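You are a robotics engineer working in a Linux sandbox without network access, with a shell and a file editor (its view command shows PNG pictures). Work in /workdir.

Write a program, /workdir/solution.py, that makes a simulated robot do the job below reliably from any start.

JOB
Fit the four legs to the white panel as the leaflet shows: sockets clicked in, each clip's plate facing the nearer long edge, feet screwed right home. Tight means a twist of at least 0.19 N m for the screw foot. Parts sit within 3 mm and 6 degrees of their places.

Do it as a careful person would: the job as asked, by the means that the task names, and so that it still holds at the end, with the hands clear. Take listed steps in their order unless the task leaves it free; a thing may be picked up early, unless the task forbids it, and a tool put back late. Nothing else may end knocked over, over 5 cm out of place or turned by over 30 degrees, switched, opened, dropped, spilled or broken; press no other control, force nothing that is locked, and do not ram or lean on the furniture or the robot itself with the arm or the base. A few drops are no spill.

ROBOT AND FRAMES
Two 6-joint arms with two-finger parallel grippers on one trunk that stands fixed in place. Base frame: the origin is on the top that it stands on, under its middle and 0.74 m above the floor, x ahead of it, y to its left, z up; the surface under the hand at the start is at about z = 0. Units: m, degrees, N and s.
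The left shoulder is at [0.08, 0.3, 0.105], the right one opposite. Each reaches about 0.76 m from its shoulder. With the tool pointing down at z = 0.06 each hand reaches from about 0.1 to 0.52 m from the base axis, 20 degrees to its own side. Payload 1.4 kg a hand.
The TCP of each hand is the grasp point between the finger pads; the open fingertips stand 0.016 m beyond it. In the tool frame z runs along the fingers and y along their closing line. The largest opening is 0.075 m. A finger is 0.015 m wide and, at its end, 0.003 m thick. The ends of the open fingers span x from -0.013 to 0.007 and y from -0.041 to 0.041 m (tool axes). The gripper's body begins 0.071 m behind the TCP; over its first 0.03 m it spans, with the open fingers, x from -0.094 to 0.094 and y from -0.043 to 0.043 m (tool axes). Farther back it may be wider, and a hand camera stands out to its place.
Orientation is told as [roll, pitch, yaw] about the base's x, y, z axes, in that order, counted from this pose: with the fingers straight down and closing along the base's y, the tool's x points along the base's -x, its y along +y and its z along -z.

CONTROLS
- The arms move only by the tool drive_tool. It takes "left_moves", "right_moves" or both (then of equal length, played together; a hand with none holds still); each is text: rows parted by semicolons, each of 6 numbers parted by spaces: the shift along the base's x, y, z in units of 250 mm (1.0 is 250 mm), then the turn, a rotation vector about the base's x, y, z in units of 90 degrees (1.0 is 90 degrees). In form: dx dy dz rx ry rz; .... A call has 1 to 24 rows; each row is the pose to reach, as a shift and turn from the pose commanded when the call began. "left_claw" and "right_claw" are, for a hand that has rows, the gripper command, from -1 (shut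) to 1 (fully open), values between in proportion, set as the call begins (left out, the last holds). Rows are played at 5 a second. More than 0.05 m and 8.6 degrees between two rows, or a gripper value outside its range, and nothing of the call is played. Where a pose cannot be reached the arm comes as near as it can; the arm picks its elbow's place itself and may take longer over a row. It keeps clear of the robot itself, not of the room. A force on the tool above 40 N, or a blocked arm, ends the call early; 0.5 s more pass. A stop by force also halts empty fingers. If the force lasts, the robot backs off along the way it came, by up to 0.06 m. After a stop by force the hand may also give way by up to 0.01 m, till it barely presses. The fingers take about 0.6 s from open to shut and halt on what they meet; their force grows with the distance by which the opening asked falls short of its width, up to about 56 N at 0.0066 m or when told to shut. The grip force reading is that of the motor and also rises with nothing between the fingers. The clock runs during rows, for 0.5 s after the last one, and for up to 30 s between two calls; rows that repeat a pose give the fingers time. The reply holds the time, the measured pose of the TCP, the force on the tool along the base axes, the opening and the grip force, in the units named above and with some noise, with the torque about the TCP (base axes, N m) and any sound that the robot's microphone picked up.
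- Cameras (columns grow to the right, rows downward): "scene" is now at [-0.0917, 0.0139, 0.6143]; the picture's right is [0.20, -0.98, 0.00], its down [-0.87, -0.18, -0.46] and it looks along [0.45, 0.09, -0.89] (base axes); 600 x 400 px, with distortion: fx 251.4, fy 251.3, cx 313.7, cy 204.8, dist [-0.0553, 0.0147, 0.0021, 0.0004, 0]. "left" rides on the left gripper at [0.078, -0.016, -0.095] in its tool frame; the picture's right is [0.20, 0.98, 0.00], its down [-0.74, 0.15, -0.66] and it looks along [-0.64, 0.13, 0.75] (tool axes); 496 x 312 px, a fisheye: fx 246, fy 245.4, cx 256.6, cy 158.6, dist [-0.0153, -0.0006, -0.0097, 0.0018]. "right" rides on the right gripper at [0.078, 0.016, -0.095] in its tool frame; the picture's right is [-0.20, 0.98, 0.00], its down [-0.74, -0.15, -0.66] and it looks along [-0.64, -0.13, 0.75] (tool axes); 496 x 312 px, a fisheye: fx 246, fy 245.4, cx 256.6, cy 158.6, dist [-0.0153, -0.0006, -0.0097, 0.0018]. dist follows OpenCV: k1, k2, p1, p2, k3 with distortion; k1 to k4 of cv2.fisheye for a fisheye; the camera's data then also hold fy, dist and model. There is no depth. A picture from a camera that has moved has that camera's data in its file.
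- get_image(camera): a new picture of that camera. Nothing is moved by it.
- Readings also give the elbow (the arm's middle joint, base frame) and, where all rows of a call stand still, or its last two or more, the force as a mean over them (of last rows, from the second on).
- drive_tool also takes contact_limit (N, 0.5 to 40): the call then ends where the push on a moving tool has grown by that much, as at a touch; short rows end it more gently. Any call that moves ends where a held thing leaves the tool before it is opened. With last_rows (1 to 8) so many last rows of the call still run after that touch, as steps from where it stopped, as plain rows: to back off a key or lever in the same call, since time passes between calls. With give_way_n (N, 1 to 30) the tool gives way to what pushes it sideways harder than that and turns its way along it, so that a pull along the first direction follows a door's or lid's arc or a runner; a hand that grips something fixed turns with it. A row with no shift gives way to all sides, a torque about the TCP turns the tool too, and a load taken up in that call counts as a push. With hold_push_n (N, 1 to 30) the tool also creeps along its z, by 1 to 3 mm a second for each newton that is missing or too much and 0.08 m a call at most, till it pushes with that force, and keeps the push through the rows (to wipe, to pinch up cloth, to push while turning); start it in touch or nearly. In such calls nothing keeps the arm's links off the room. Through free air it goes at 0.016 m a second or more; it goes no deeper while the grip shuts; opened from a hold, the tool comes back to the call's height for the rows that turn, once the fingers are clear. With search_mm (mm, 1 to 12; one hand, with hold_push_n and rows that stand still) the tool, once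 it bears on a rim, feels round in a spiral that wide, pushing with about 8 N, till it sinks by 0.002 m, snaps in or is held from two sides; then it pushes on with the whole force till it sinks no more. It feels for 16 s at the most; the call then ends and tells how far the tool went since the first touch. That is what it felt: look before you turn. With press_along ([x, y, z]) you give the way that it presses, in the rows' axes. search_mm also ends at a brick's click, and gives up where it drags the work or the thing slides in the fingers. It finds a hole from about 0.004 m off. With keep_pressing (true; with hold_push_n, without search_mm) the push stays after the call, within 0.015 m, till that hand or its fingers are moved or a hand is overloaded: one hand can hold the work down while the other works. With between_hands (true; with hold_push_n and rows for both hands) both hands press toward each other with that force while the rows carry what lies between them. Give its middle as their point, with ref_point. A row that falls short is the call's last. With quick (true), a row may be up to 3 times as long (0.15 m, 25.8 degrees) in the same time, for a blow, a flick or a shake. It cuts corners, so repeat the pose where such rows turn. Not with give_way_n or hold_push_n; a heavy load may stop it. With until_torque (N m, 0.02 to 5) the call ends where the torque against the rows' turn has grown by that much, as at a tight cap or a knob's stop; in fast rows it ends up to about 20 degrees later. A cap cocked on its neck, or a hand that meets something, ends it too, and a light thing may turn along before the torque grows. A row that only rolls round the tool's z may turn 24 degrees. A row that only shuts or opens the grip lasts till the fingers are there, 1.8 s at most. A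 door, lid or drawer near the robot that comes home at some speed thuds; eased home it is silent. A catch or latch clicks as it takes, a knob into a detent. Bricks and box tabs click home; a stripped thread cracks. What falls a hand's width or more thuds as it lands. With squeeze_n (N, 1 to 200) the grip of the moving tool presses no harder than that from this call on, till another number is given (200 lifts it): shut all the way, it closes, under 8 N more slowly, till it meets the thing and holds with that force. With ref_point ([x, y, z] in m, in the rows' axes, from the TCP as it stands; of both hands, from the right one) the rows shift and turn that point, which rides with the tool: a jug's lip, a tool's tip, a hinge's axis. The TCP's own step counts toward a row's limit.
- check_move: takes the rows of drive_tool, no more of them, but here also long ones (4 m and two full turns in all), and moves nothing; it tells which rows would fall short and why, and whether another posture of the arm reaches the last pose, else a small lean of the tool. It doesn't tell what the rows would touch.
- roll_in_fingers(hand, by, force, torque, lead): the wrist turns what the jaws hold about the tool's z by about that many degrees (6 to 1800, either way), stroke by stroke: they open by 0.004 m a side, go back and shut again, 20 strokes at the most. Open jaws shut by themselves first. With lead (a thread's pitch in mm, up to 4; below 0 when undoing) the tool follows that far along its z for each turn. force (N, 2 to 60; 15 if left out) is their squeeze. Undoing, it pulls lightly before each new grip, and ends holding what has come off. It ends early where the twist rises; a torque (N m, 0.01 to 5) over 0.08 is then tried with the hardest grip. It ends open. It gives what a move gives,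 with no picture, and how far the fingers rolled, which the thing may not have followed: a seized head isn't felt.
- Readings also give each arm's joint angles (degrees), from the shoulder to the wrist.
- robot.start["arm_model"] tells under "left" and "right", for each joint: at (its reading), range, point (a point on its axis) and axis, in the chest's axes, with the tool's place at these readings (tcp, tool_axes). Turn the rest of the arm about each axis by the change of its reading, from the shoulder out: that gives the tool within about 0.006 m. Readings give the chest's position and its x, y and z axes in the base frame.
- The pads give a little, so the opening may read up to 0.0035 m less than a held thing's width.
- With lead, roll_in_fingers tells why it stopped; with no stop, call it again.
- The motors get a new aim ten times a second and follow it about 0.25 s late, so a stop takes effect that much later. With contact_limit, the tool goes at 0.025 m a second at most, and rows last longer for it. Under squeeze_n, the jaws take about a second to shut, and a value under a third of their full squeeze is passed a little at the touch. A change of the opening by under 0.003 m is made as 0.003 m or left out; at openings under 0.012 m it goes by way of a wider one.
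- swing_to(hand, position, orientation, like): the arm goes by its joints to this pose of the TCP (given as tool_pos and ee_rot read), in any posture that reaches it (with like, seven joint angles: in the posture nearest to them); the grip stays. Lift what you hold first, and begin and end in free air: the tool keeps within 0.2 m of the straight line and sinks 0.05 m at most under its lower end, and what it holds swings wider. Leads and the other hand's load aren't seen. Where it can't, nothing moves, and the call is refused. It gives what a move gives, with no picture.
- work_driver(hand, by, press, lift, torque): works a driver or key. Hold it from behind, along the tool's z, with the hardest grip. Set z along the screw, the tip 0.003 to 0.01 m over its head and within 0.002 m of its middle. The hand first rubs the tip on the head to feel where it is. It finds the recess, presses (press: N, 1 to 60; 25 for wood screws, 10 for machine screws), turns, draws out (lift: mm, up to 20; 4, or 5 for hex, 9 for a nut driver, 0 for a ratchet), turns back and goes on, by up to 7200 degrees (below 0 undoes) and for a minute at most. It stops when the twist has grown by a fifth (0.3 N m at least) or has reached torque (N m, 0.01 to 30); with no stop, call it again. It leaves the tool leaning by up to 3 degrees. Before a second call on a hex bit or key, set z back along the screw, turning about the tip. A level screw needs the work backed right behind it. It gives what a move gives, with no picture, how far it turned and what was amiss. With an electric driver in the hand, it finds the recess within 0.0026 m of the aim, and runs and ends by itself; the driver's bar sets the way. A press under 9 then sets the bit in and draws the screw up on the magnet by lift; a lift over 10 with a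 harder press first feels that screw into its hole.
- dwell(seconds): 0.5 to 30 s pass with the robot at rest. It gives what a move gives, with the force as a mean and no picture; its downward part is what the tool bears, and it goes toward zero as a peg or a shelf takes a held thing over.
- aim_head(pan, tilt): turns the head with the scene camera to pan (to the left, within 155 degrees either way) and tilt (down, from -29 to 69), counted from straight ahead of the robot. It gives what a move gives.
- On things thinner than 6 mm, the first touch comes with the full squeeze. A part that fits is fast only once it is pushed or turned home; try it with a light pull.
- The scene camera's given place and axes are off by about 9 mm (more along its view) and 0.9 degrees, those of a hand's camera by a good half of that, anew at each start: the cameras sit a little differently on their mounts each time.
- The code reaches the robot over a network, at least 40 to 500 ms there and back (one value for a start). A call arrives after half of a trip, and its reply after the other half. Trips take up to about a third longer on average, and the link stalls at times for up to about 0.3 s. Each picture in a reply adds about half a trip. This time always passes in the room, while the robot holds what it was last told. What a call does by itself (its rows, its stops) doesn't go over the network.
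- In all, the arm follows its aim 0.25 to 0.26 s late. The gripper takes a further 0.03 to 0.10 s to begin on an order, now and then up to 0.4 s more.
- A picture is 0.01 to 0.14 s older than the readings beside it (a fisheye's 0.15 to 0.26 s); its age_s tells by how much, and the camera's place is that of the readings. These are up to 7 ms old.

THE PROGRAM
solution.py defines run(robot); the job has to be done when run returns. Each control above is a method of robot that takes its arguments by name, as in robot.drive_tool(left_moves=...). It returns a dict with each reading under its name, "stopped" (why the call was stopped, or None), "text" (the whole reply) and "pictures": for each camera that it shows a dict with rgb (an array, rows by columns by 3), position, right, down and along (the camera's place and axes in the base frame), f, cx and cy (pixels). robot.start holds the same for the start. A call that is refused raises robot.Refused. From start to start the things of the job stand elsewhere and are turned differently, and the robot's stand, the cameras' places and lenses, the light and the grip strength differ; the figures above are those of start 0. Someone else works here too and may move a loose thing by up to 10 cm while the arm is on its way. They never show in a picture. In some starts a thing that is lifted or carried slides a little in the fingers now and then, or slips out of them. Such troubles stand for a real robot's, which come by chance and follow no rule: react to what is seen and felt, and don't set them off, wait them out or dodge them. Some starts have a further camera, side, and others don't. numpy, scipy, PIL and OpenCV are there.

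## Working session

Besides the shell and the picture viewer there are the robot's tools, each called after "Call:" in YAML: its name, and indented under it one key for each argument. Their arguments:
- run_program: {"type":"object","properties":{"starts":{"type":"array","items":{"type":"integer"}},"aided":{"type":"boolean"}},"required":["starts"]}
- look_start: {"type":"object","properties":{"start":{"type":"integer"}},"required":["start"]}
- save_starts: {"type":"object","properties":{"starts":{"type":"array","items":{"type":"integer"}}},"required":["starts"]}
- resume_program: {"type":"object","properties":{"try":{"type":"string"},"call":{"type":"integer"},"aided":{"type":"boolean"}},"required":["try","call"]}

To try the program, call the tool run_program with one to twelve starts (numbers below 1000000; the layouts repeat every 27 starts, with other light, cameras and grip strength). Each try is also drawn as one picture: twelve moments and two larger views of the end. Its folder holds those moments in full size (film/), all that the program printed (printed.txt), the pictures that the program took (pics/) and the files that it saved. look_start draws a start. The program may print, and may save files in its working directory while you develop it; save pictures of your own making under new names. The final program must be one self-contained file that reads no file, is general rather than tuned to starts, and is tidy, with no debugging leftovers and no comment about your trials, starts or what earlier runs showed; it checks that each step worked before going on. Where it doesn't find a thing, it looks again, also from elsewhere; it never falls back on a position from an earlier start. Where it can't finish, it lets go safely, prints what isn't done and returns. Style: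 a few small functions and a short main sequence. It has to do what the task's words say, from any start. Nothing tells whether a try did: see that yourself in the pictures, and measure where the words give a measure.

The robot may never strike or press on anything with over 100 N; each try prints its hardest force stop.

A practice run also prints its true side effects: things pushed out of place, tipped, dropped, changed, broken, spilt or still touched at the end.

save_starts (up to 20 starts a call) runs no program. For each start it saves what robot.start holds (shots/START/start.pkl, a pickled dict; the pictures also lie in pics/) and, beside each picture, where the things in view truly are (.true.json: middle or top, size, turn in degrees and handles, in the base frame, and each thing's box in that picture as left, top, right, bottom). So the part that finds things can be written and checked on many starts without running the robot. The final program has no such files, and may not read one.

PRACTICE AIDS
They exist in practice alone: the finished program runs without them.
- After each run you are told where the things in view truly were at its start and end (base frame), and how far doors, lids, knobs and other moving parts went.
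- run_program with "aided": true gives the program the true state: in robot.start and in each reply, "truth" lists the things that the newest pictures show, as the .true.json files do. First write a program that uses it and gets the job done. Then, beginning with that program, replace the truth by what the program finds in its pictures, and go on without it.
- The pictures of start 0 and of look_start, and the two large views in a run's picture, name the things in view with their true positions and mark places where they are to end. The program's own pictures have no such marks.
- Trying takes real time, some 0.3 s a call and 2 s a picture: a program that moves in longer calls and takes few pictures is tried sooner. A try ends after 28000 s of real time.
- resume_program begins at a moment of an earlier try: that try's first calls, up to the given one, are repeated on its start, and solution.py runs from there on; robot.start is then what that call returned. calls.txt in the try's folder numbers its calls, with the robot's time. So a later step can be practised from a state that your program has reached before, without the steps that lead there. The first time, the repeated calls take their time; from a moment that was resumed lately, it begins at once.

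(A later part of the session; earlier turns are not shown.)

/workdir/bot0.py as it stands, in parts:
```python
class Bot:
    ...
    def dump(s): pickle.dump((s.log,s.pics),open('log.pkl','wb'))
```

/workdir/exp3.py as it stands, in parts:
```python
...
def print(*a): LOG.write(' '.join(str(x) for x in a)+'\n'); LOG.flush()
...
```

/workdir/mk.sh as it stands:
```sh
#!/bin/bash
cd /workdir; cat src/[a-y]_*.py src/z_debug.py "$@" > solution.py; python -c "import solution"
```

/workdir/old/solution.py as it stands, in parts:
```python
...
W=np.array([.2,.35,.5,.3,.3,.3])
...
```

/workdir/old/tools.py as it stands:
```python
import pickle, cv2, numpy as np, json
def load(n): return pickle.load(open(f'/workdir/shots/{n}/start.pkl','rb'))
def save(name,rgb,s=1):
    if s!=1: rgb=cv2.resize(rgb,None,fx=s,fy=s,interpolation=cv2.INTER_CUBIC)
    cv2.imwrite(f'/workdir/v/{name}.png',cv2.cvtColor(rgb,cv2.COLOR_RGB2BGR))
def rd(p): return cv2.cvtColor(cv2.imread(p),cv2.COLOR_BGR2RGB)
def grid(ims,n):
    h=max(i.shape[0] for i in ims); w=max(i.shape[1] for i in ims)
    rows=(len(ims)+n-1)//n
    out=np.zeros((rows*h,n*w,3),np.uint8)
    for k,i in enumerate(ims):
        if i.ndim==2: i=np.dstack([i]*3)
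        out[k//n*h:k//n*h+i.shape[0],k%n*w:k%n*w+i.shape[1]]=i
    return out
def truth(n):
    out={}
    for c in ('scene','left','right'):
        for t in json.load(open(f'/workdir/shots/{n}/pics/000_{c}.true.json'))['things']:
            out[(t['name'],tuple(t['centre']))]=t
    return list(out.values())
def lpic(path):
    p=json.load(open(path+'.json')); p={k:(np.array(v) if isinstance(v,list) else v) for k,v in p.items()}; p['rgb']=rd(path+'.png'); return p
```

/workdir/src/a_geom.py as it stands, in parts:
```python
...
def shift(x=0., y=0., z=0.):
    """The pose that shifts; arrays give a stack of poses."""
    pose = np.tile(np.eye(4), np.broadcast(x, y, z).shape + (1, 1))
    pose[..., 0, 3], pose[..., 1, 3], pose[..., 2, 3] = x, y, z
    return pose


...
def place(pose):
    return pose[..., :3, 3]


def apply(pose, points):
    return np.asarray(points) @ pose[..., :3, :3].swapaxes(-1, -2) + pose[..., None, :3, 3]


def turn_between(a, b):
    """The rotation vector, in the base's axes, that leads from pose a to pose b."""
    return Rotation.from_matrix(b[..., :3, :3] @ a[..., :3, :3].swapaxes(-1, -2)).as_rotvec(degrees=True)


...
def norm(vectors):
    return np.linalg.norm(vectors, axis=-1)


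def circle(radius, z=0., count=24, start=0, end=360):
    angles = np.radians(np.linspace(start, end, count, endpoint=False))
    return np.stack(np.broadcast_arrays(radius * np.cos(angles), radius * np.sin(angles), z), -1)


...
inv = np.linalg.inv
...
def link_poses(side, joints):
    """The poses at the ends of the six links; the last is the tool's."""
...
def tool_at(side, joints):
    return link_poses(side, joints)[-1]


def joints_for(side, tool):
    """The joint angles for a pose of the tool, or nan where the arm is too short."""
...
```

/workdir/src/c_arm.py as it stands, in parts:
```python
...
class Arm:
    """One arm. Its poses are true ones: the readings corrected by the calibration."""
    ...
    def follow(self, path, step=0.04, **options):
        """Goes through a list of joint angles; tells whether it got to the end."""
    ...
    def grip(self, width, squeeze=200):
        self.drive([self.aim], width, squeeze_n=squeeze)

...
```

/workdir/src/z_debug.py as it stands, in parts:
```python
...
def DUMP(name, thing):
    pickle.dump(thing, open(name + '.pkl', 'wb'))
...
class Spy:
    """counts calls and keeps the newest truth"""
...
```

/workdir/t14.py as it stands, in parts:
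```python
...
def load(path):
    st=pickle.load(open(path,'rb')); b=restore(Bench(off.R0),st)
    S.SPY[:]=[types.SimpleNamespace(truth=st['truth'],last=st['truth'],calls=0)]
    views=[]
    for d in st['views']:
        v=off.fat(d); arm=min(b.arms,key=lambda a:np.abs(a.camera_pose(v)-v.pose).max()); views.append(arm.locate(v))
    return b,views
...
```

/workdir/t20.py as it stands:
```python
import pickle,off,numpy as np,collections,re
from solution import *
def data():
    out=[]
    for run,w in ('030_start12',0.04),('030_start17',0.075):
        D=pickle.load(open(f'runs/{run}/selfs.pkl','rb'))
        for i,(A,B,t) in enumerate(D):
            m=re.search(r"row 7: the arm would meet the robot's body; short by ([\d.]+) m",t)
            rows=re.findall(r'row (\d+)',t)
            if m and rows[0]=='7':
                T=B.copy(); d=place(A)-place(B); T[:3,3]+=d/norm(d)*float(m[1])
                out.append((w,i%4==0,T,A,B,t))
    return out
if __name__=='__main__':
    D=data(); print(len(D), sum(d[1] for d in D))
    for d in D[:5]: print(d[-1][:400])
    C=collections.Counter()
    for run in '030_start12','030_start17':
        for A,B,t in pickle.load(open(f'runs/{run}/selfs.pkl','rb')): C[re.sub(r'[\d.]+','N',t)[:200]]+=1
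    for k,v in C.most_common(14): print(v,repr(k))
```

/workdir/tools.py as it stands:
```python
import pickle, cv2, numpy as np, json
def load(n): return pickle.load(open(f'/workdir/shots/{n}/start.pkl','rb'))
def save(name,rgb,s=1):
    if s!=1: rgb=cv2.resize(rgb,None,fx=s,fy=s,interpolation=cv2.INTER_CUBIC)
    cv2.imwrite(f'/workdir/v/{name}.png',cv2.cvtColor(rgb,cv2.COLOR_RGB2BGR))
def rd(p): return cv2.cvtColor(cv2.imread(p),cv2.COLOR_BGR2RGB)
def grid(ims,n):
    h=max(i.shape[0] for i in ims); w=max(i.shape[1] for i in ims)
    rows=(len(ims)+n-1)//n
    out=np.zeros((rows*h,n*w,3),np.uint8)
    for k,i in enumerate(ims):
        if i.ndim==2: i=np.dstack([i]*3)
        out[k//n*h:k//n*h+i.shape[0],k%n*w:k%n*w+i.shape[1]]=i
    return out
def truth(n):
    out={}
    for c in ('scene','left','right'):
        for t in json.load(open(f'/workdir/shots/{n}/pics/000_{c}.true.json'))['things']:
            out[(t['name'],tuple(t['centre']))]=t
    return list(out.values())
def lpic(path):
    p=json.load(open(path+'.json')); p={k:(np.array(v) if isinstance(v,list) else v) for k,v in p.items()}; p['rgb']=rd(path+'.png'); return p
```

```bash
cd /workdir; cat > t21.py <<'E'
from t20 import *
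from scipy.optimize import least_squares
D=data(); pole=np.array([d[1] for d in D]); T=np.array([d[2] for d in D]); W=np.array([d[0] for d in D])
Q=joints_for('left',T); ok=np.isfinite(Q).all(1); T,Q,W,pole=T[ok],Q[ok],W[ok],pole[ok]; L=link_poses('left',Q)
def seg(P,a,b):
    d=b-a; t=(((P-a)*d).sum(-1)/(d*d).sum(-1)).clip(0,1); return norm(P-a-t[...,None]*d)
def model(x,T,L,W,parts=False):
    H=x[:4*K].reshape(K,4); o=x[4*K:]
    P=apply(T,H[:,:3])
    base=seg(P,np.array([0.06+o[0],0.3,-0.1]),np.array([0.06+o[0],0.3,o[1]]))-H[:,3]
    U=apply(L[1],[[o[2],0,-0.264+o[3]],[o[4],0,0]]); up=seg(P,U[:,:1],U[:,1:])-H[:,3]-o[5]
    pl=seg(P,np.array([o[6],0,0]),np.array([o[7],0,0.5]))-H[:,3]-o[8]
    pb=seg(P,np.array([o[9],0,-0.1]),np.array([o[9],0,o[10]]))-H[:,3]-o[11]
    A=np.stack([base,up,pl,pb],1)
    return A if parts else A.min((1,2))
H0=np.array([[0,0,0,0.06],[0,0,-0.05,0.08],[-0.07,0,-0.08,0.09],[0.07,-0.016,-0.1,0.08],[-0.044,0,-0.13,0.09],[0,0.03,-0.085,0.08],[0,-0.03,-0.085,0.08],[-0.044,0,-0.2,0.08]]); K=len(H0)
o0=np.array([0,0.1,0,0,0,0.,0,-0.06,-0.03,0,0.03,0])
best=None; rng=np.random.default_rng(0)
for it in range(12):
    x0=np.r_[H0.ravel(),o0] if best is None else best.x; x0=x0+rng.normal(0,0.008,len(x0))*(it>0)
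    r=least_squares(lambda x: np.r_[model(x,T,L,W)*1000,(x-np.r_[H0.ravel(),o0])*30],x0,loss='soft_l1',f_scale=1.5,max_nfev=60)
    if best is None or r.cost<best.cost: best=r
    print(it,r.cost,flush=True)
x=best.x; print((x[:4*K].reshape(K,4)*1000).round(), (x[4*K:]*1000).round())
e=model(x,T,L,W)*1000; print(np.percentile(e,[0,1,5,25,50,75,95,99,100]).round(1))
A=model(x,T,L,W,True); k=A.reshape(len(A),-1).argmin(1)
for j in np.unique(k): print(divmod(j,K),(k==j).sum(),e[k==j].std().round(1),[e[(k==j)&(W==w)].mean().round(1) for w in (0.04,0.075) if ((k==j)&(W==w)).any()])
np.save('selfx.npy',x)
E
time python t21.py
```

```text
0 8373.106538380014
1 8021.724556997442
2 3365.08014448092
3 3265.106522526824
4 3223.6988456302574
5 3143.9075857722
6 3010.3244639378822
7 2963.1944084171437
8 3229.6524207106695
9 3044.723351906979
10 3095.320939175744
11 3032.65330778864
[[  18.  -15.  -47.   46.]
 [ -10.   34.  -16.   52.]
 [ -51.   -6. -161.   46.]
 [  45.  -17. -140.   58.]
 [ -25.   -7. -184.   46.]
 [ -54.    7. -217.   45.]
 [ -66.    6.  -98.   51.]
 [ -38.    7. -170.   46.]] [ -16.  123.   57.  -74.  350.  -38.  128. -152.  -34.  -30.   41.   42.]
[-17.8  -8.6  -5.4  -1.9   0.1   1.8   7.7  14.6  25.8]
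(np.int64(0), np.int64(0)) 1 0.0 [np.float64(0.7)]
(np.int64(0), np.int64(3)) 7 3.7 [np.float64(1.1), np.float64(-2.4)]
(np.int64(1), np.int64(0)) 16 4.1 [np.float64(4.0), np.float64(0.5)]
(np.int64(1), np.int64(1)) 10 6.0 [np.float64(3.0), np.float64(-0.5)]
(np.int64(1), np.int64(2)) 272 3.2 [np.float64(0.1), np.float64(0.3)]
(np.int64(1), np.int64(3)) 36 5.9 [np.float64(0.2), np.float64(0.6)]
(np.int64(1), np.int64(4)) 158 3.5 [np.float64(-0.0), np.float64(0.2)]
(np.int64(1), np.int64(5)) 146 3.6 [np.float64(0.4), np.float64(0.6)]
(np.int64(1), np.int64(6)) 31 6.8 [np.float64(-0.4), np.float64(3.1)]
(np.int64(1), np.int64(7)) 261 2.7 [np.float64(0.3), np.float64(-0.1)]
(np.int64(2), np.int64(0)) 16 6.2 [np.float64(-1.2), np.float64(0.8)]
(np.int64(2), np.int64(1)) 15 5.7 [np.float64(-0.4), np.float64(-0.4)]
(np.int64(2), np.int64(2)) 5 3.0 [np.float64(-2.8), np.float64(0.2)]
(np.int64(2), np.int64(3)) 36 9.6 [np.float64(0.6), np.float64(2.7)]
(np.int64(2), np.int64(4)) 3 6.0 [np.float64(1.0), np.float64(6.2)]
(np.int64(2), np.int64(5)) 2 7.7 [np.float64(14.8), np.float64(-0.6)]
(np.int64(2), np.int64(6)) 7 2.8 [np.float64(1.6)]
(np.int64(2), np.int64(7)) 1 0.0 [np.float64(-2.6)]
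(np.int64(3), np.int64(0)) 8 2.6 [np.float64(-2.4), np.float64(2.0)]
(np.int64(3), np.int64(1)) 6 1.7 [np.float64(1.3), np.float64(0.6)]
(np.int64(3), np.int64(3)) 3 2.8 [np.float64(-1.7)]
real	1m6.317s
user	2m6.732s
sys	0m0.253s
```

```bash
cd /workdir; cat > t22.py <<'E'
from t20 import *
import tools,cv2
D=data(); pole=np.array([d[1] for d in D]); T=np.array([d[2] for d in D]); W=np.array([d[0] for d in D])
Q=joints_for('left',T); ok=np.isfinite(Q).all(1); T,Q,W,pole=T[ok],Q[ok],W[ok],pole[ok]; L=link_poses('left',Q)
def scat(x,y,c,xl,yl):
    im=np.full((330,400,3),255,np.uint8); x0,x1,y0,y1=x.min(),x.max(),y.min(),y.max()
    col=cv2.applyColorMap(np.uint8(255*(c-c.min())/np.ptp(c))[:,None],cv2.COLORMAP_JET)[:,0,::-1]
    for a,b,k in zip(x,y,col): cv2.circle(im,(int(20+360*(a-x0)/(x1-x0)),int(300-280*(b-y0)/(y1-y0))),2,tuple(map(int,k)),-1)
    cv2.putText(im,'%s %.3g..%.3g | %s %.3g..%.3g'%(xl,x0,x1,yl,y0,y1),(5,322),0,0.42,(0,0,0)); return im
s=~pole; r=lambda P: norm(P[:,:2]-[0.06,0.3])
ims=[scat(Q[s,1],Q[s,2],Q[s,3],'q2','q3'),scat(Q[s,2],Q[s,3],Q[s,5],'q3','q4'),scat(r(place(T[s])),place(T[s])[:,2],Q[s,1:4].sum(1),'r tcp','z'),
 scat(r(place(L[3][s])),place(L[3][s])[:,2],Q[s,1:4].sum(1),'r j5','z'),scat(r(place(L[2][s])),place(L[2][s])[:,2],Q[s,1:4].sum(1),'r j4','z'),scat(Q[s,5],Q[s,2],Q[s,3],'q6','q3')]
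tools.save('a',tools.grid(ims,3))
E
python t22.py
```

```text
(no output)
```

View /workdir/v/a.png

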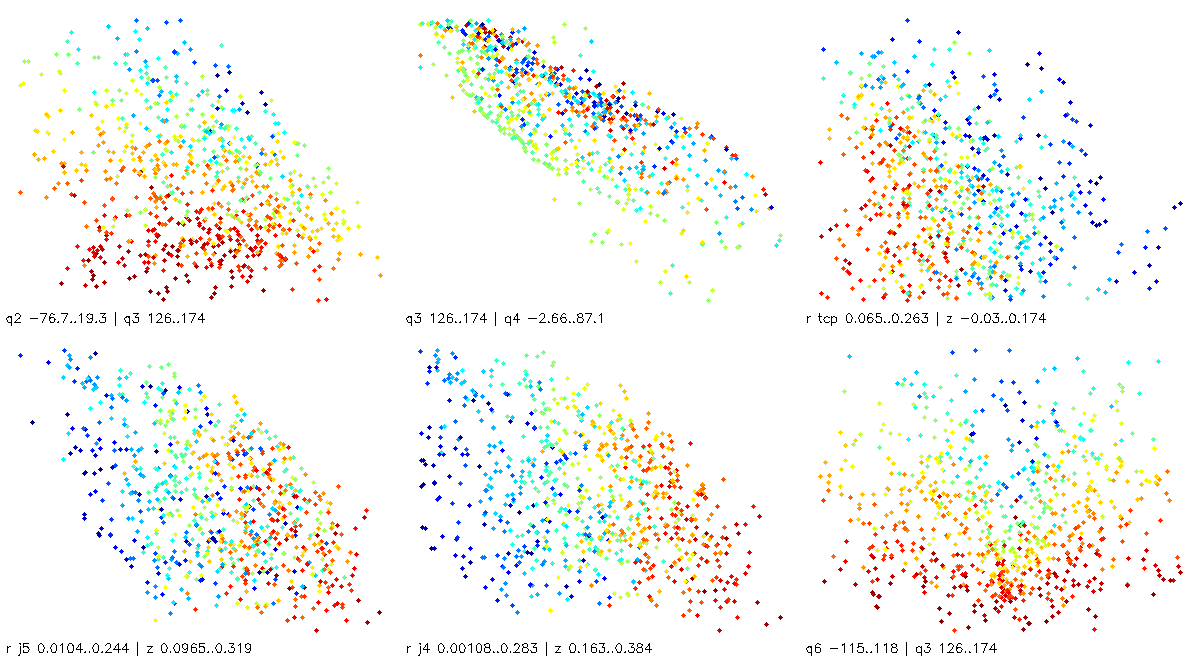

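```bash
cd /workdir; cat > t23.py <<'E'
from t20 import *
from scipy.optimize import least_squares
import tools,cv2
from t22 import scat
D=data(); pole=np.array([d[1] for d in D]); T=np.array([d[2] for d in D]); W=np.array([d[0] for d in D])
Q=joints_for('left',T); ok=np.isfinite(Q).all(1)&~pole; T,Q,W=T[ok],Q[ok],W[ok]; L=link_poses('left',Q)
R=inv(L[1])@T   # tool in the upper arm's frame (origin at the elbow, shoulder at z=-0.264)
def seg(P,a,b):
    d=b-a; t=(((P-a)*d).sum(-1)/(d*d).sum(-1)).clip(0,1); return norm(P-a-t[...,None]*d)
def model(x,parts=False):
    H=x[:4*K].reshape(K,4); o=x[4*K:]; P=apply(R,H[:,:3])
    A=seg(P,np.array([o[0],0,-0.264+o[1]]),np.array([o[2],0,0]))-H[:,3]
    return A if parts else A.min(1)
rng=np.random.default_rng(0)
for H0 in ([[0,0,0,0.06],[0,0,-0.09,0.08],[-0.07,0,-0.08,0.08],[0.07,-0.016,-0.1,0.08]],[[0,0,0,0.06],[0,0.03,-0.09,0.08],[0,-0.03,-0.09,0.08],[-0.07,0.03,-0.08,0.08],[-0.07,-0.03,-0.08,0.08],[0.07,-0.016,-0.1,0.08],[-0.04,0,-0.16,0.08]]):
  H0=np.array(H0); K=len(H0); p0=np.r_[H0.ravel(),0,0,0]; best=None
  for it in range(15):
    x0=(p0 if best is None else best.x)+rng.normal(0,0.01,len(p0))*(it>0)
    r=least_squares(lambda x: np.r_[model(x)*1000,(x-p0)*150],x0,loss='soft_l1',f_scale=2,max_nfev=60)
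    if best is None or r.cost<best.cost: best=r
  x=best.x; print(best.cost); print((x[:4*K].reshape(K,4)*1000).round(), (x[4*K:]*1000).round())
  e=model(x)*1000; print(np.percentile(e,[0,1,5,25,50,75,95,99,100]).round(1)); k=model(x,True).argmin(1)
  for j in np.unique(k): print(j,(k==j).sum(),e[k==j].std().round(1))
ims=[scat(Q[:,i],e,Q[:,2],'q%d'%(i+1),'e') for i in range(6)]
tools.save('a',tools.grid(ims,3))
E
python t23.py
```

```text
2475.055715209517
[[  -7.    9.   16.   20.]
 [ -39.   13. -195.    8.]
 [ -54.    1. -175.    9.]
 [ -39.  -10. -194.    9.]] [ 76. -43. 371.]
[-8.  -7.1 -5.1 -2.   0.   1.7  5.3 10.3 14.7]
0 6 1.9
1 192 3.3
2 320 2.7
3 272 3.7
1726.2679394814147
[[  -8.   -1.   -2.   11.]
 [ -40.   14. -196.    6.]
 [ -34.  -12. -178.    7.]
 [ -40.    4. -176.    6.]
 [ -49.   -7. -165.    7.]
 [ -18.   -4. -191.   11.]
 [ -60.   29. -163.   22.]] [ 76. -44. 366.]
[-9.3 -5.2 -3.8 -1.5  0.   1.3  2.9  5.3 16.4]
0 5 1.0
1 74 2.3
2 90 2.3
3 211 1.8
4 242 2.1
5 97 3.5
6 71 2.0
```

View /workdir/v/a.png

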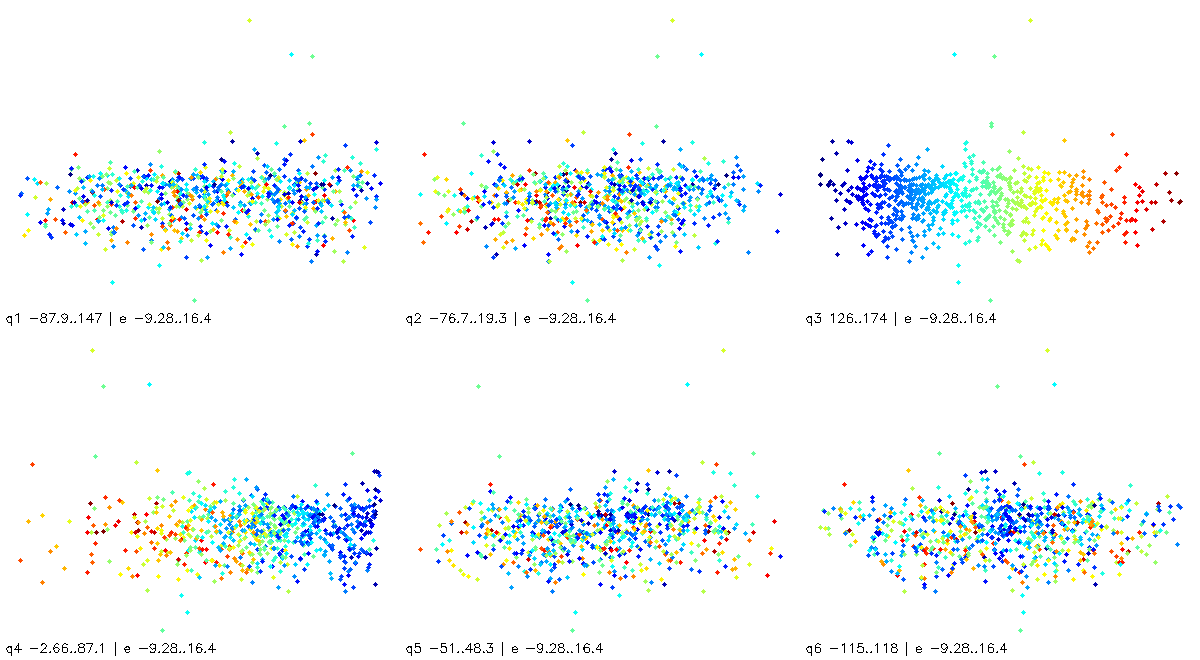

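```bash
cd /workdir; cat > t23.py <<'E'
from t20 import *
from scipy.optimize import least_squares
import tools,cv2
from t22 import scat
D=data(); pole=np.array([d[1] for d in D]); T=np.array([d[2] for d in D]); W=np.array([d[0] for d in D])
Q=joints_for('left',T); ok=np.isfinite(Q).all(1)&~pole; T,Q,W=T[ok],Q[ok],W[ok]; L=link_poses('left',Q)
R=inv(L[1])@T   # tool in the upper arm's frame (origin at the elbow, shoulder at z=-0.264)
L2=link_poses('left',Q-[0,0,3,0,0,0]); R2=inv(L2[1])@L2[-1]
def seg(P,a,b):
    d=b-a; t=(((P-a)*d).sum(-1)/(d*d).sum(-1)).clip(0,1); return norm(P-a-t[...,None]*d)
def dist(x,R):
    H=x[:4*K].reshape(K,4); o=x[4*K:]; P=apply(R,H[:,:3])
    return seg(P,np.array([o[0],0,-0.264+o[1]]),np.array([o[2],0,0]))-H[:,3]
def model(x):
    a,b=dist(x,R),dist(x,R2); g=((b-a)/3).clip(0.001); return a/g
rng=np.random.default_rng(0)
for H0 in ([[0,0,0,0.06],[0,0,-0.09,0.08],[-0.07,0,-0.08,0.08],[0.07,-0.016,-0.1,0.08]],[[0,0,0,0.06],[0,0.03,-0.09,0.08],[0,-0.03,-0.09,0.08],[-0.07,0.03,-0.08,0.08],[-0.07,-0.03,-0.08,0.08],[0.07,-0.016,-0.1,0.08],[-0.04,0,-0.16,0.08]]):
  H0=np.array(H0); K=len(H0); p0=np.r_[H0.ravel(),0,0,0]; best=None
  for it in range(15):
    x0=(p0 if best is None else best.x)+rng.normal(0,0.01,len(p0))*(it>0)
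    r=least_squares(lambda x: np.r_[model(x).min(1)*4,(x-p0)*150],x0,loss='soft_l1',f_scale=2,max_nfev=60)
    if best is None or r.cost<best.cost: best=r
  x=best.x; print(best.cost); print((x[:4*K].reshape(K,4)*1000).round(), (x[4*K:]*1000).round())
  e=model(x).min(1); print(np.percentile(e,[0,1,5,25,50,75,95,99,100]).round(1)); k=model(x).argmin(1)
  for j in np.unique(k): print(j,(k==j).sum(),e[k==j].std().round(1))
ims=[scat(Q[:,i],e,k*1.,'q%d'%(i+1),'e') for i in range(6)]
tools.save('a',tools.grid(ims,3))
E
python t23.py
```

```text
14016.118383282226
[[ -31.   -1.   -7.   69.]
 [ -34.   -1.  -68.   87.]
 [  -9.   -7. -194.   76.]
 [  65.  -17. -111.   56.]] [ 27.  -9. -18.]
[-13.8  -8.4  -4.3  -1.3   0.1   1.8   8.4  12.3  14.3]
0 38 1.7
1 351 4.1
2 128 5.2
3 273 2.4
12532.831220521544
[[ -11.   26.  -19.   36.]
 [  33.   52. -146.   20.]
 [ -33.   -3.  -65.   77.]
 [ -43.   36. -116.   35.]
 [ -29.  -79. -135.   23.]
 [  59.  -17. -113.   52.]
 [ -15.  -11. -211.   69.]] [ 37. -12.  -4.]
[-12.5  -8.2  -4.3  -1.2   0.1   1.6   6.8  12.   13.8]
0 29 2.7
1 51 4.1
2 263 3.8
3 34 4.0
4 38 3.2
5 278 2.5
6 97 4.2
```

View /workdir/v/a.png

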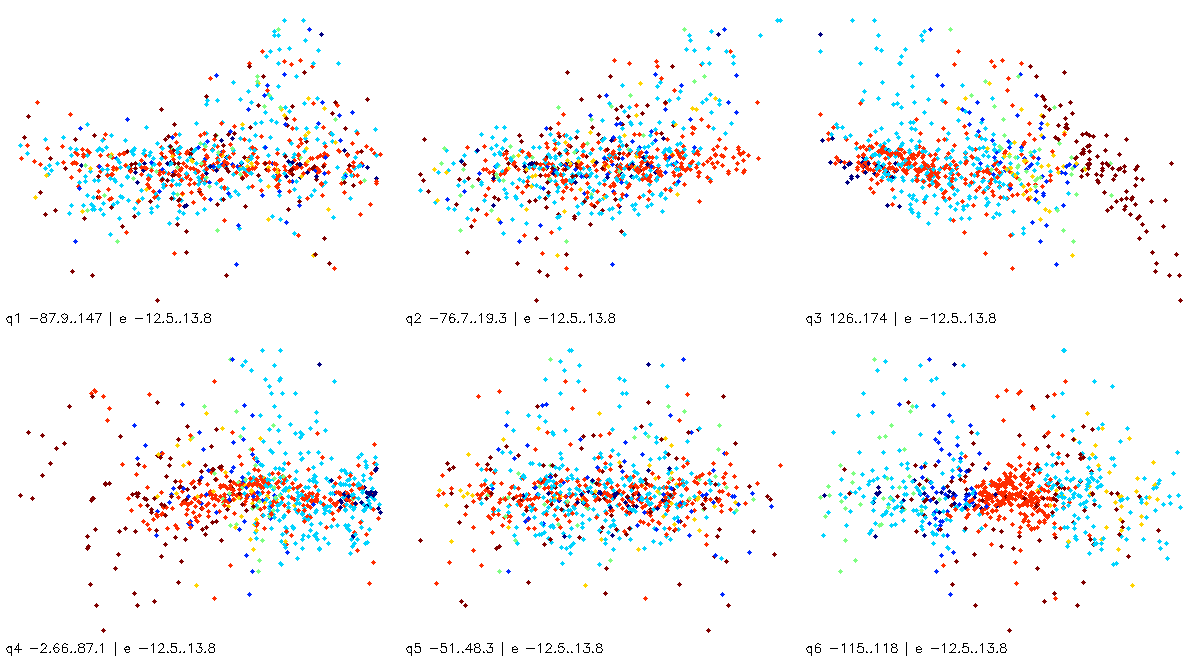

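```bash
cd /workdir; cat > t23.py <<'E'
from t20 import *
from scipy.optimize import least_squares
import tools,cv2,sys
from t22 import scat
D=data(); pole=np.array([d[1] for d in D]); T=np.array([d[2] for d in D]); W=np.array([d[0] for d in D]); A=np.array([d[3] for d in D])
d=place(A)-place(T); d/=norm(d)[:,None]+1e-9; T2=shift(*(d*0.005).T)@T
Q=joints_for('left',T); Q2=joints_for('left',T2); ok=np.isfinite(Q).all(1)&~pole&(norm(d)>0.5); T,Q,W,Q2=T[ok],Q[ok],W[ok],Q2[ok]; L=link_poses('left',Q); L2=link_poses('left',Q2)
def seg(P,a,b):
    d=b-a; t=(((P-a)*d).sum(-1)/(d*d).sum(-1)).clip(0,1); return norm(P-a-t[...,None]*d)
def dist(x,L):
    H=x[:4*K].reshape(K,4); o=x[4*K:]; P=apply(L[-1],H[:,:3])
    U=apply(L[1],[[o[0],0,-0.264+o[1]],[o[2],0,0]])
    up=seg(P,U[:,:1],U[:,1:])-H[:,3]
    q=abs(P-[0.06+o[3],0.3,0])-[o[4],o[5],o[6]]; base=norm(q.clip(0))+q.max(-1).clip(None,0)-H[:,3]
    q=abs(P-[0.06+o[7],0.3,0])-[o[8],o[9],o[10]]; col=norm(q.clip(0))+q.max(-1).clip(None,0)-H[:,3]
    return np.stack([up,base,col],1)
def model(x):
    a,b=dist(x,L),dist(x,L2); g=((b-a)/0.005).clip(0.5); return (a/g*1000).reshape(len(a),-1)
if __name__=='__main__':
  rng=np.random.default_rng(0)
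  H0=np.array([[0,0,0,0.06],[-0.035,0,-0.07,0.08],[0,0.04,-0.085,0.05],[0,-0.04,-0.085,0.05],[0.07,-0.016,-0.1,0.06],[-0.03,0,-0.19,0.07]]); K=len(H0)
  p0=np.r_[H0.ravel(),0.01,0,0, 0,0.02,0.08,0.02, 0,0.02,0.02,0.1]; best=None
  for it in range(25):
    x0=(p0 if best is None else best.x)+rng.normal(0,0.01,len(p0))*(it>0)
    r=least_squares(lambda x: np.r_[model(x).min(1),(x-p0)*150],x0,loss='soft_l1',f_scale=2,max_nfev=40)
    if best is None or r.cost<best.cost: best=r
  x=best.x; print(best.cost); print((x[:4*K].reshape(K,4)*1000).round(), (x[4*K:]*1000).round())
  e=model(x).min(1); print(np.percentile(e,[0,1,5,25,50,75,95,99,100]).round(1)); k=model(x).argmin(1)
  for j in np.unique(k): print(divmod(int(j),K),(k==j).sum(),e[k==j].std().round(1))
  ims=[scat(Q[:,i],e,k*1.,'q%d'%(i+1),'e') for i in range(6)]
  tools.save('a',tools.grid(ims,3))
E
time python t23.py
```

```text
6999.167879613291
[[ -10.  -30.  -10.   54.]
 [ -38.    2.  -66.   94.]
 [  -3.   36.  -11.   47.]
 [  46.  -96.  -34.    5.]
 [  79.  -18. -112.   56.]
 [ -43.    1. -165.   62.]] [ 15.  -5. -19.   3.   1.  75.  41.   5.   4.  20. 107.]
[-38.6 -21.5 -13.4  -3.8  -0.1   4.7  12.8  19.2  27.5]
(0, 0) 35 8.7
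(0, 1) 177 7.9
(0, 2) 42 7.6
(0, 3) 1 0.0
(0, 4) 216 4.3
(0, 5) 10 1.9
(1, 0) 47 9.6
(1, 1) 81 9.7
(1, 2) 38 10.6
(1, 3) 14 8.3
(1, 4) 56 9.7
(2, 0) 6 10.1
(2, 1) 2 0.1
(2, 2) 5 7.4
(2, 3) 23 5.1
(2, 4) 37 8.3
real	1m10.712s
user	2m18.269s
sys	0m0.070s
```

View /workdir/v/a.png

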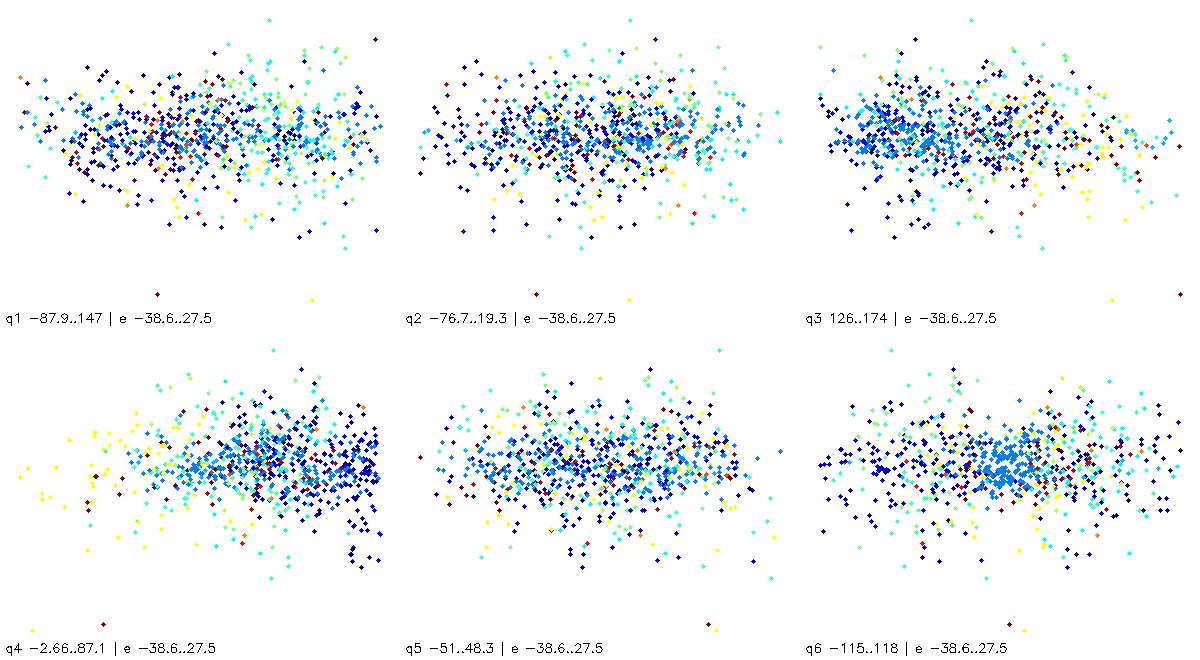

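```bash
cd /workdir; cat > t24.py <<'E'
from t20 import *
D=[d for d in data() if not d[1]]
s=np.array([norm(place(d[2])-place(d[4])) for d in D])*1000
print(sorted(collections.Counter(s.round().astype(int).tolist()).items()))
E
python t24.py
```

```text
[(5, 1), (6, 2), (7, 2), (9, 1), (10, 2), (11, 1), (14, 3), (16, 1), (17, 2), (18, 4), (19, 2), (20, 3), (21, 3), (22, 2), (23, 1), (24, 2), (25, 2), (26, 4), (27, 2), (28, 8), (29, 3), (30, 6), (31, 2), (32, 4), (33, 4), (34, 11), (35, 4), (36, 3), (37, 3), (38, 9), (39, 6), (40, 10), (41, 8), (42, 5), (43, 10), (44, 8), (45, 7), (46, 8), (47, 4), (48, 8), (49, 9), (50, 6), (51, 16), (52, 3), (53, 19), (54, 16), (55, 1), (56, 3), (57, 7), (59, 8), (60, 9), (61, 4), (62, 13), (63, 6), (64, 7), (65, 9), (66, 10), (67, 9), (68, 9), (69, 11), (70, 10), (71, 5), (72, 6), (73, 5), (74, 15), (75, 10), (76, 10), (77, 5), (78, 4), (79, 4), (80, 11), (81, 7), (82, 3), (83, 13), (84, 5), (85, 2), (86, 9), (87, 13), (88, 3), (89, 9), (90, 9), (91, 4), (92, 15), (93, 2), (94, 7), (95, 10), (96, 5), (97, 5), (98, 9), (99, 12), (100, 5), (101, 14), (102, 7), (103, 3), (104, 7), (105, 9), (106, 3), (107, 3), (108, 8), (109, 3), (110, 3), (111, 6), (112, 1), (113, 6), (114, 6), (115, 7), (116, 5), (117, 4), (118, 4), (119, 5), (120, 4), (121, 2), (122, 3), (123, 2), (125, 4), (126, 8), (127, 3), (128, 5), (129, 4), (132, 5), (133, 1), (134, 3), (135, 3), (137, 2), (138, 4), (139, 5), (140, 1), (141, 1), (142, 3), (143, 2), (144, 4), (145, 4), (146, 1), (147, 2), (148, 1), (149, 1), (151, 2), (152, 1), (153, 1), (154, 3), (155, 1), (157, 2), (158, 1), (159, 2), (161, 1), (162, 2), (164, 1), (168, 1), (169, 1), (171, 1), (178, 1), (184, 1), (185, 1), (186, 2), (190, 1), (191, 1), (195, 1), (200, 1), (203, 1)]
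```

```bash
cd /workdir; cat > t25.py <<'E'
from t20 import *
D=data(); pickle.dump([(d[0],d[1],d[2],d[3]) for d in D],open('selfs_in.pkl','wb'))
E
python t25.py; cat > x17.py <<'E'
def run(robot):
    import os, re
    n = int(os.getcwd().split('_start')[-1]); arm = Arm(Spy(robot), 'left'); S = []; w = 0.075 if n % 2 else 0.04
    Q = np.array([0, -5, 100, 70, 0, 0.]); arm.follow([Q]); arm.grip(w); start = tool_at('left', Q)
    for width, pole, T, A in pickle.load(open('/workdir/selfs_in.pkl', 'rb')):
        d = place(T) - place(A)
        if width != w or norm(d) < 0.02: continue
        d /= norm(d); fine = shift(*(np.arange(-6, 30, 2)[:, None] * 0.001 * d).T) @ T
        poses = np.vstack([tool_at('left', np.linspace(Q, joints_for('left', A), 7)[1:]), fine])
        rows = np.hstack([(place(poses) - place(start)) / 0.25, turn_between(start, poses) / 90])
        S.append((width, pole, poses, d, robot.check_move(left_moves='; '.join(' '.join('%.5f' % v for v in row) for row in rows))['text']))
    DUMP('selfs', S)
E
./mk.sh x17.py
```

```text
(no output)
```

Call:
run_program:
  starts: [12,17]

```text
start 12: the program ran to its end; ended at 142 s after 492 calls; force stops 0; side effects: none; picture: runs/031_start12/film.png
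truly, at the start (base frame, m): leg tube middle [0.449, 0.416, 0.048], turned -33.0 degrees; plinth clip middle [0.259, 0.005, 0.035], turned -90.0 degrees; plinth clip middle [0.286, -0.074, 0.039], turned -51.0 degrees; leg tube middle [0.201, 0.629, 0.048], turned 20.0 degrees; plinth clip middle [0.365, -0.084, 0.035], turned 99.0 degrees; leg tube middle [0.014, 0.474, 0.048], turned -21.0 degrees; plinth clip middle [0.259, -0.22, 0.035], turned -90.0 degrees; leg socket middle [0.265, 0.495, 0.034], turned -90.0 degrees; screw foot middle [0.142, 0.07, 0.019], turned 170.0 degrees; leg socket middle [0.414, 0.542, 0.022], turned 130.0 degrees; screw foot middle [0.437, 0.036, 0.019], turned 38.0 degrees; leg socket middle [0.265, 0.645, 0.034], turned -90.0 degrees; screw foot middle [0.172, -0.235, 0.019], turned -4.0 degrees; leg socket middle [0.363, 0.727, 0.034], turned 23.0 degrees; screw foot middle [0.402, -0.272, 0.02], turned 138.0 degrees; leaflet middle [0.608, 0.209, 0.133], turned -84.0 degrees
truly, at the end (base frame, m): leg tube middle [0.449, 0.416, 0.048], turned -33.0 degrees; plinth clip middle [0.259, 0.005, 0.035], turned -90.0 degrees; leg tube middle [0.185, 0.393, 0.048], turned 39.0 degrees; plinth clip middle [0.286, -0.074, 0.039], turned -51.0 degrees; plinth clip middle [0.365, -0.084, 0.035], turned 99.0 degrees; leg tube middle [0.014, 0.474, 0.048], turned -21.0 degrees; plinth clip middle [0.259, -0.22, 0.035], turned -90.0 degrees; leg socket middle [0.265, 0.495, 0.034], turned -90.0 degrees; screw foot middle [0.142, 0.07, 0.019], turned 170.0 degrees; leg socket middle [0.414, 0.542, 0.022], turned 130.0 degrees; screw foot middle [0.437, 0.036, 0.019], turned 38.0 degrees; screw foot middle [0.172, -0.235, 0.019],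 turned -4.0 degrees; leg socket middle [0.363, 0.727, 0.034], turned 23.0 degrees; screw foot middle [0.402, -0.272, 0.02], turned 138.0 degrees; leaflet middle [0.608, 0.209, 0.133], turned -84.0 degrees

start 17: the program ran to its end; ended at 44 s after 552 calls; force stops 0; side effects: none; picture: runs/031_start17/film.png
truly, at the start (base frame, m): leg tube middle [0.476, 0.363, 0.048], turned 44.0 degrees; plinth clip middle [0.259, -0.145, 0.035], turned -90.0 degrees; leg tube middle [0.073, 0.506, 0.048], turned -152.0 degrees; plinth clip middle [0.262, -0.221, 0.035], turned -88.0 degrees; leg tube middle [0.514, 0.519, 0.048], turned -113.0 degrees; plinth clip middle [0.261, -0.294, 0.035], turned -93.0 degrees; leg tube middle [0.411, 0.464, 0.048], turned 156.0 degrees; plinth clip middle [0.259, -0.37, 0.035], turned -90.0 degrees; leg socket middle [0.196, 0.331, 0.02], turned 39.0 degrees; screw foot middle [0.43, -0.176, 0.019], turned 26.0 degrees; leg socket middle [0.205, 0.417, 0.022], turned -118.0 degrees; screw foot middle [0.424, -0.34, 0.019], turned 76.0 degrees; leg socket middle [0.265, 0.495, 0.034], turned -90.0 degrees; screw foot middle [0.148, -0.085, 0.019], turned 98.0 degrees; screw foot middle [0.154, -0.248, 0.019], turned -148.0 degrees; leaflet middle [0.642, 0.066, 0.133], turned -72.0 degrees
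truly, at the end (base frame, m): leg tube middle [0.476, 0.363, 0.048], turned 44.0 degrees; plinth clip middle [0.259, -0.145, 0.035], turned -90.0 degrees; leg tube middle [0.073, 0.506, 0.048], turned -152.0 degrees; plinth clip middle [0.262, -0.221, 0.035], turned -88.0 degrees; leg tube middle [0.514, 0.519, 0.048], turned -113.0 degrees; plinth clip middle [0.261, -0.294, 0.035], turned -93.0 degrees; leg tube middle [0.411, 0.464, 0.048], turned 156.0 degrees; plinth clip middle [0.259, -0.37, 0.035], turned -90.0 degrees; leg socket middle [0.196, 0.331, 0.02], turned 39.0 degrees; screw foot middle [0.43, -0.176, 0.019], turned 26.0 degrees; leg socket middle [0.205, 0.417, 0.022], turned -118.0 degrees; screw foot middle [0.424, -0.34, 0.019], turned 76.0 degrees; leg socket middle [0.265, 0.495, 0.034], turned -90.0 degrees; screw foot middle [0.148, -0.085, 0.019], turned 98.0 degrees; screw foot middle [0.154, -0.248, 0.019], turned -148.0 degrees; leaflet middle [0.642, 0.066, 0.133], turned -72.0 degrees
```

```bash
cd /workdir; cat > t26.py <<'E'
import pickle,off,numpy as np,collections,re
from solution import *
def data():
    out=[]; C=collections.Counter()
    for run in '031_start12','031_start17':
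        for w,pole,poses,d,t in pickle.load(open(f'runs/{run}/selfs.pkl','rb')):
            m=re.search(r"row (\d+): the arm would meet the robot's body; short by ([\d.]+) m",t)
            first=re.search(r'row (\d+)',t)
            C[(int(first[1]) if first else 0, bool(m))]+=1
            if m and int(m[1])==int(first[1]) and int(m[1])>7: out.append((w,pole,shift(*-d*float(m[2]))@poses[int(m[1])-1],d,t))
    return out,C
if __name__=='__main__':
    D,C=data(); print(len(D),sorted(C.items())); 
    for d in D[:6]: print(d[-1][:300])
E
python t26.py
```

```text
1037 [((0, False), 1), ((7, True), 2), ((9, True), 1), ((10, True), 8), ((11, True), 114), ((12, True), 542), ((13, True), 310), ((14, True), 46), ((15, True), 8), ((16, True), 2), ((17, True), 2), ((19, True), 1), ((21, True), 2), ((23, True), 1)]
left hand would fall short: row 11, 12, 13, 14, 15, 16, 17, 18, 19, 20, 21, 22, 23, 24 (row 11: the arm would meet the robot's body; short by 0.003 m and 0.0 degrees; no clear posture reaches the last pose from here; it does with the tool turned by [24.0, 12.0, -14.0] degrees about the base axes)
left hand would fall short: row 13, 14, 15, 16, 17, 18, 19, 20, 21, 22, 23, 24 (row 13: the arm would meet the robot's body; short by 0.005 m and 0.0 degrees; no clear posture reaches the last pose from here; it does with the tool turned by [-14.0, 22.0, -15.0] degrees about the base axes)
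left hand would fall short: row 14, 15, 16, 17, 18, 19, 20, 21, 22, 23, 24 (row 14: the arm would meet the robot's body; short by 0.005 m and 0.0 degrees; no clear posture reaches the last pose from here; it does with the tool turned by [-19.0, 23.0, -4.0] degrees about the base axes)
left hand would fall short: row 13, 14, 15, 16, 17, 18, 19, 20, 21, 22, 23, 24 (row 13: the arm would meet the robot's body; short by 0.004 m and 0.0 degrees; no clear posture reaches the last pose from here; it does with the tool turned by [-15.0, 26.0, 5.0] degrees about the base axes)
left hand would fall short: row 12, 13, 14, 15, 16, 17, 18, 19, 20, 21, 22, 23, 24 (row 12: the arm would meet the robot's body; short by 0.005 m and 0.0 degrees; no clear posture reaches the last pose from here; it does with the tool turned by [2.0, 29.0, 6.0] degrees about the base axes)
left hand would fall short: row 13, 14, 15, 16, 17, 18, 19, 20, 21, 22, 23, 24 (row 13: the arm would meet the robot's body; short by 0.004 m and 0.0 degrees; no clear posture reaches the last pose from here)
```

```bash
cd /workdir; python -c "import torch" ; python -c "import jax"; python -c "import numba"; cat > t27.py <<'E'
from t20 import *
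from scipy.optimize import least_squares
import tools,cv2,sys
from t22 import scat
D=data(); pole=np.array([d[1] for d in D]); T=np.array([d[2] for d in D]); W=np.array([d[0] for d in D]); A=np.array([d[3] for d in D])
d=place(A)-place(T); d/=norm(d)[:,None]+1e-9; T2=shift(*(d*0.005).T)@T
Q=joints_for('left',T); Q2=joints_for('left',T2); ok=np.isfinite(Q).all(1)&~pole&(norm(d)>0.5); T,Q,W,Q2=T[ok],Q[ok],W[ok],Q2[ok]; L=link_poses('left',Q); L2=link_poses('left',Q2)
def seg(P,a,b):
    d=b-a; t=(((P-a)*d).sum(-1)/(d*d).sum(-1)).clip(0,1); return norm(P-a-t[...,None]*d)
# obstacles are spheres: on the upper arm, on link 1, on the base
def dist(x,L):
    H=x[:4*K].reshape(K,4); o=x[4*K:].reshape(-1,4); P=apply(L[-1],H[:,:3])
    C=np.concatenate([apply(L[1],o[:NU,:3]),np.broadcast_to(o[NU:,:3],(len(P),len(o)-NU,3))],1)
    return norm(P[:,None]-C[:,:,None])-H[:,3]-o[:,3:]
def model(x):
    a,b=dist(x,L),dist(x,L2); g=((b-a)/0.005).clip(0.5); return (a/g*1000).reshape(len(a),-1)
def soft(x,t): 
    m=model(x); lo=m.min(1,keepdims=True); w=np.exp(-(m-lo)/t); return (w*m).sum(1)/w.sum(1)
rng=np.random.default_rng(int(sys.argv[1]))
H0=np.array([[-0.01,0.03,-0.01,0.05],[-0.01,-0.03,-0.01,0.05],[-0.035,0,-0.07,0.08],[-0.06,0.03,-0.085,0.05],[-0.06,-0.03,-0.085,0.05],[0.079,-0.018,-0.11,0.056],[-0.043,0,-0.165,0.062]]); K=len(H0)
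O0=np.array([[0.01,0,-0.27,0],[0.01,0,-0.22,0],[0,0,-0.17,0],[0,0,-0.11,-0.005],[0.06,0.3,0.02,0],[0.06,0.37,0.02,0],[0.06,0.23,0.02,0],[0.06,0.3,0.07,0]]); NU=4
p0=np.r_[H0.ravel(),O0.ravel()]; x=p0+rng.normal(0,0.004,len(p0))
for t in 8,5,3,2,1,0.3:
    r=least_squares(lambda x: np.r_[soft(x,t),(x-p0)*100],x,loss='soft_l1',f_scale=3,max_nfev=30); x=r.x; print(t,r.cost,flush=True)
print((x.reshape(-1,4)*1000).round())
e=model(x).min(1); print(np.percentile(e,[0,1,5,25,50,75,95,99,100]).round(1)); k=model(x).argmin(1)
for j in np.unique(k):
    if (k==j).sum()>8: print(divmod(int(j),K),(k==j).sum(),e[k==j].std().round(1),end=' | ')
E
export OMP_NUM_THREADS=1; (python t27.py 0 > o0.txt & python t27.py 1 > o1.txt; wait); cat o0.txt o1.txt
```

```text
8 9202.224126288562
5 9040.042951259897
3 8917.46227531253
2 8872.649677880523
1 8850.120426470301
0.3 8847.157346965698
[[  -0.   34.   -0.   50.]
 [  -7.  -33.  -15.   58.]
 [ -36.    1.  -62.   98.]
 [ -28.   35.  -85.   57.]
 [ -56.  -30.  -87.   62.]
 [  84.  -19. -111.   55.]
 [ -43.    0. -165.   69.]
 [  -3.   -4. -263.   12.]
 [   0.    4. -225.    8.]
 [  -3.   -1. -175.    1.]
 [   1.    6. -100.   14.]
 [  53.  299.   25.   11.]
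 [  62.  370.   35.    3.]
 [  64.  228.   26.    8.]
 [  56.  301.   72.  -11.]]
[-34.8 -22.6 -12.7  -3.9   0.1   3.7  12.3  18.2  29.7]
(0, 0) 44 8.2 | (0, 1) 49 8.3 | (0, 2) 161 8.3 | (0, 5) 112 3.4 | (0, 6) 12 2.4 | (1, 5) 86 3.4 | (2, 5) 32 4.9 | (3, 5) 14 5.5 | (4, 5) 9 9.5 | (5, 0) 37 9.3 | (5, 1) 47 9.4 | (5, 2) 95 10.6 | (5, 5) 39 8.6 | (6, 5) 16 5.6 | 8 9126.850197975607
5 8967.596895543651
3 8851.591502108247
2 8801.513583512942
1 8772.42084445407
0.3 8764.144504608124
[[   1.   37.   -0.   49.]
 [  -5.  -34.  -14.   57.]
 [ -37.    2.  -61.   99.]
 [ -27.   36.  -84.   57.]
 [ -57.  -28.  -88.   63.]
 [  86.  -19. -111.   55.]
 [ -44.    1. -163.   70.]
 [  -6.   -3. -263.   13.]
 [  -2.    4. -225.    9.]
 [  -6.   -1. -175.    3.]
 [  -1.    6. -100.   14.]
 [  56.  302.   11.    3.]
 [  61.  370.   36.    2.]
 [  64.  225.   26.    7.]
 [  79.  311.   69.   -3.]]
[-33.8 -22.7 -12.3  -3.6   0.1   3.5  12.6  18.5  30.6]
(0, 0) 44 8.2 | (0, 1) 46 8.3 | (0, 2) 152 8.5 | (0, 5) 109 3.3 | (0, 6) 11 1.8 | (1, 5) 86 3.4 | (2, 5) 33 4.7 | (3, 5) 14 5.6 | (5, 0) 36 9.5 | (5, 1) 47 9.4 | (5, 2) 95 10.9 | (5, 5) 39 8.6 | (6, 2) 9 11.2 | (6, 5) 16 4.3 | (7, 2) 10 6.2 | (7, 5) 9 2.0 | Traceback (most recent call last):
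  File "<string>", line 1, in <module>
    import torch
ModuleNotFoundError: No module named 'torch'
Traceback (most recent call last):
  File "<string>", line 1, in <module>
    import jax
ModuleNotFoundError: No module named 'jax'
Traceback (most recent call last):
  File "<string>", line 1, in <module>
    import numba
ModuleNotFoundError: No module named 'numba'
```

```bash
cd /workdir; cat >> t27.py <<'E'
print()
for w in 0.04,0.075: s=(W==w)&(k%K!=5); print(w,e[s].mean(),e[s].std())
s=k%K!=5
R=inv(T[s]); 
c=(inv(T)@np.array([0.06,0.3,0.08,1]))[:,:3]
az=np.degrees(np.arctan2(c[:,1],-c[:,0])); el=np.degrees(np.arctan2(c[:,2]+0.06,norm(c[:,:2])))
ims=[scat(az[s&(W==w)&g],el[s&(W==w)&g],e[s&(W==w)&g].clip(-15,15),'az','el') for w in (0.04,0.075) for g in (k//K<4,k//K>=4)]+[scat(Q[s,i],e[s],(k//K)[s]*1.,'q%d'%(i+1),'e') for i in (0,1,2,3,4)]
tools.save('a',tools.grid(ims,3))
E
OMP_NUM_THREADS=1 python t27.py 0 | tail -3
```

```text
(0, 0) 44 8.2 | (0, 1) 49 8.3 | (0, 2) 161 8.3 | (0, 5) 112 3.4 | (0, 6) 12 2.4 | (1, 5) 86 3.4 | (2, 5) 32 4.9 | (3, 5) 14 5.5 | (4, 5) 9 9.5 | (5, 0) 37 9.3 | (5, 1) 47 9.4 | (5, 2) 95 10.6 | (5, 5) 39 8.6 | (6, 5) 16 5.6 | 
0.04 -5.196503258103675 7.437677616073453
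0.075 4.790082727304322 7.396647924707763
```

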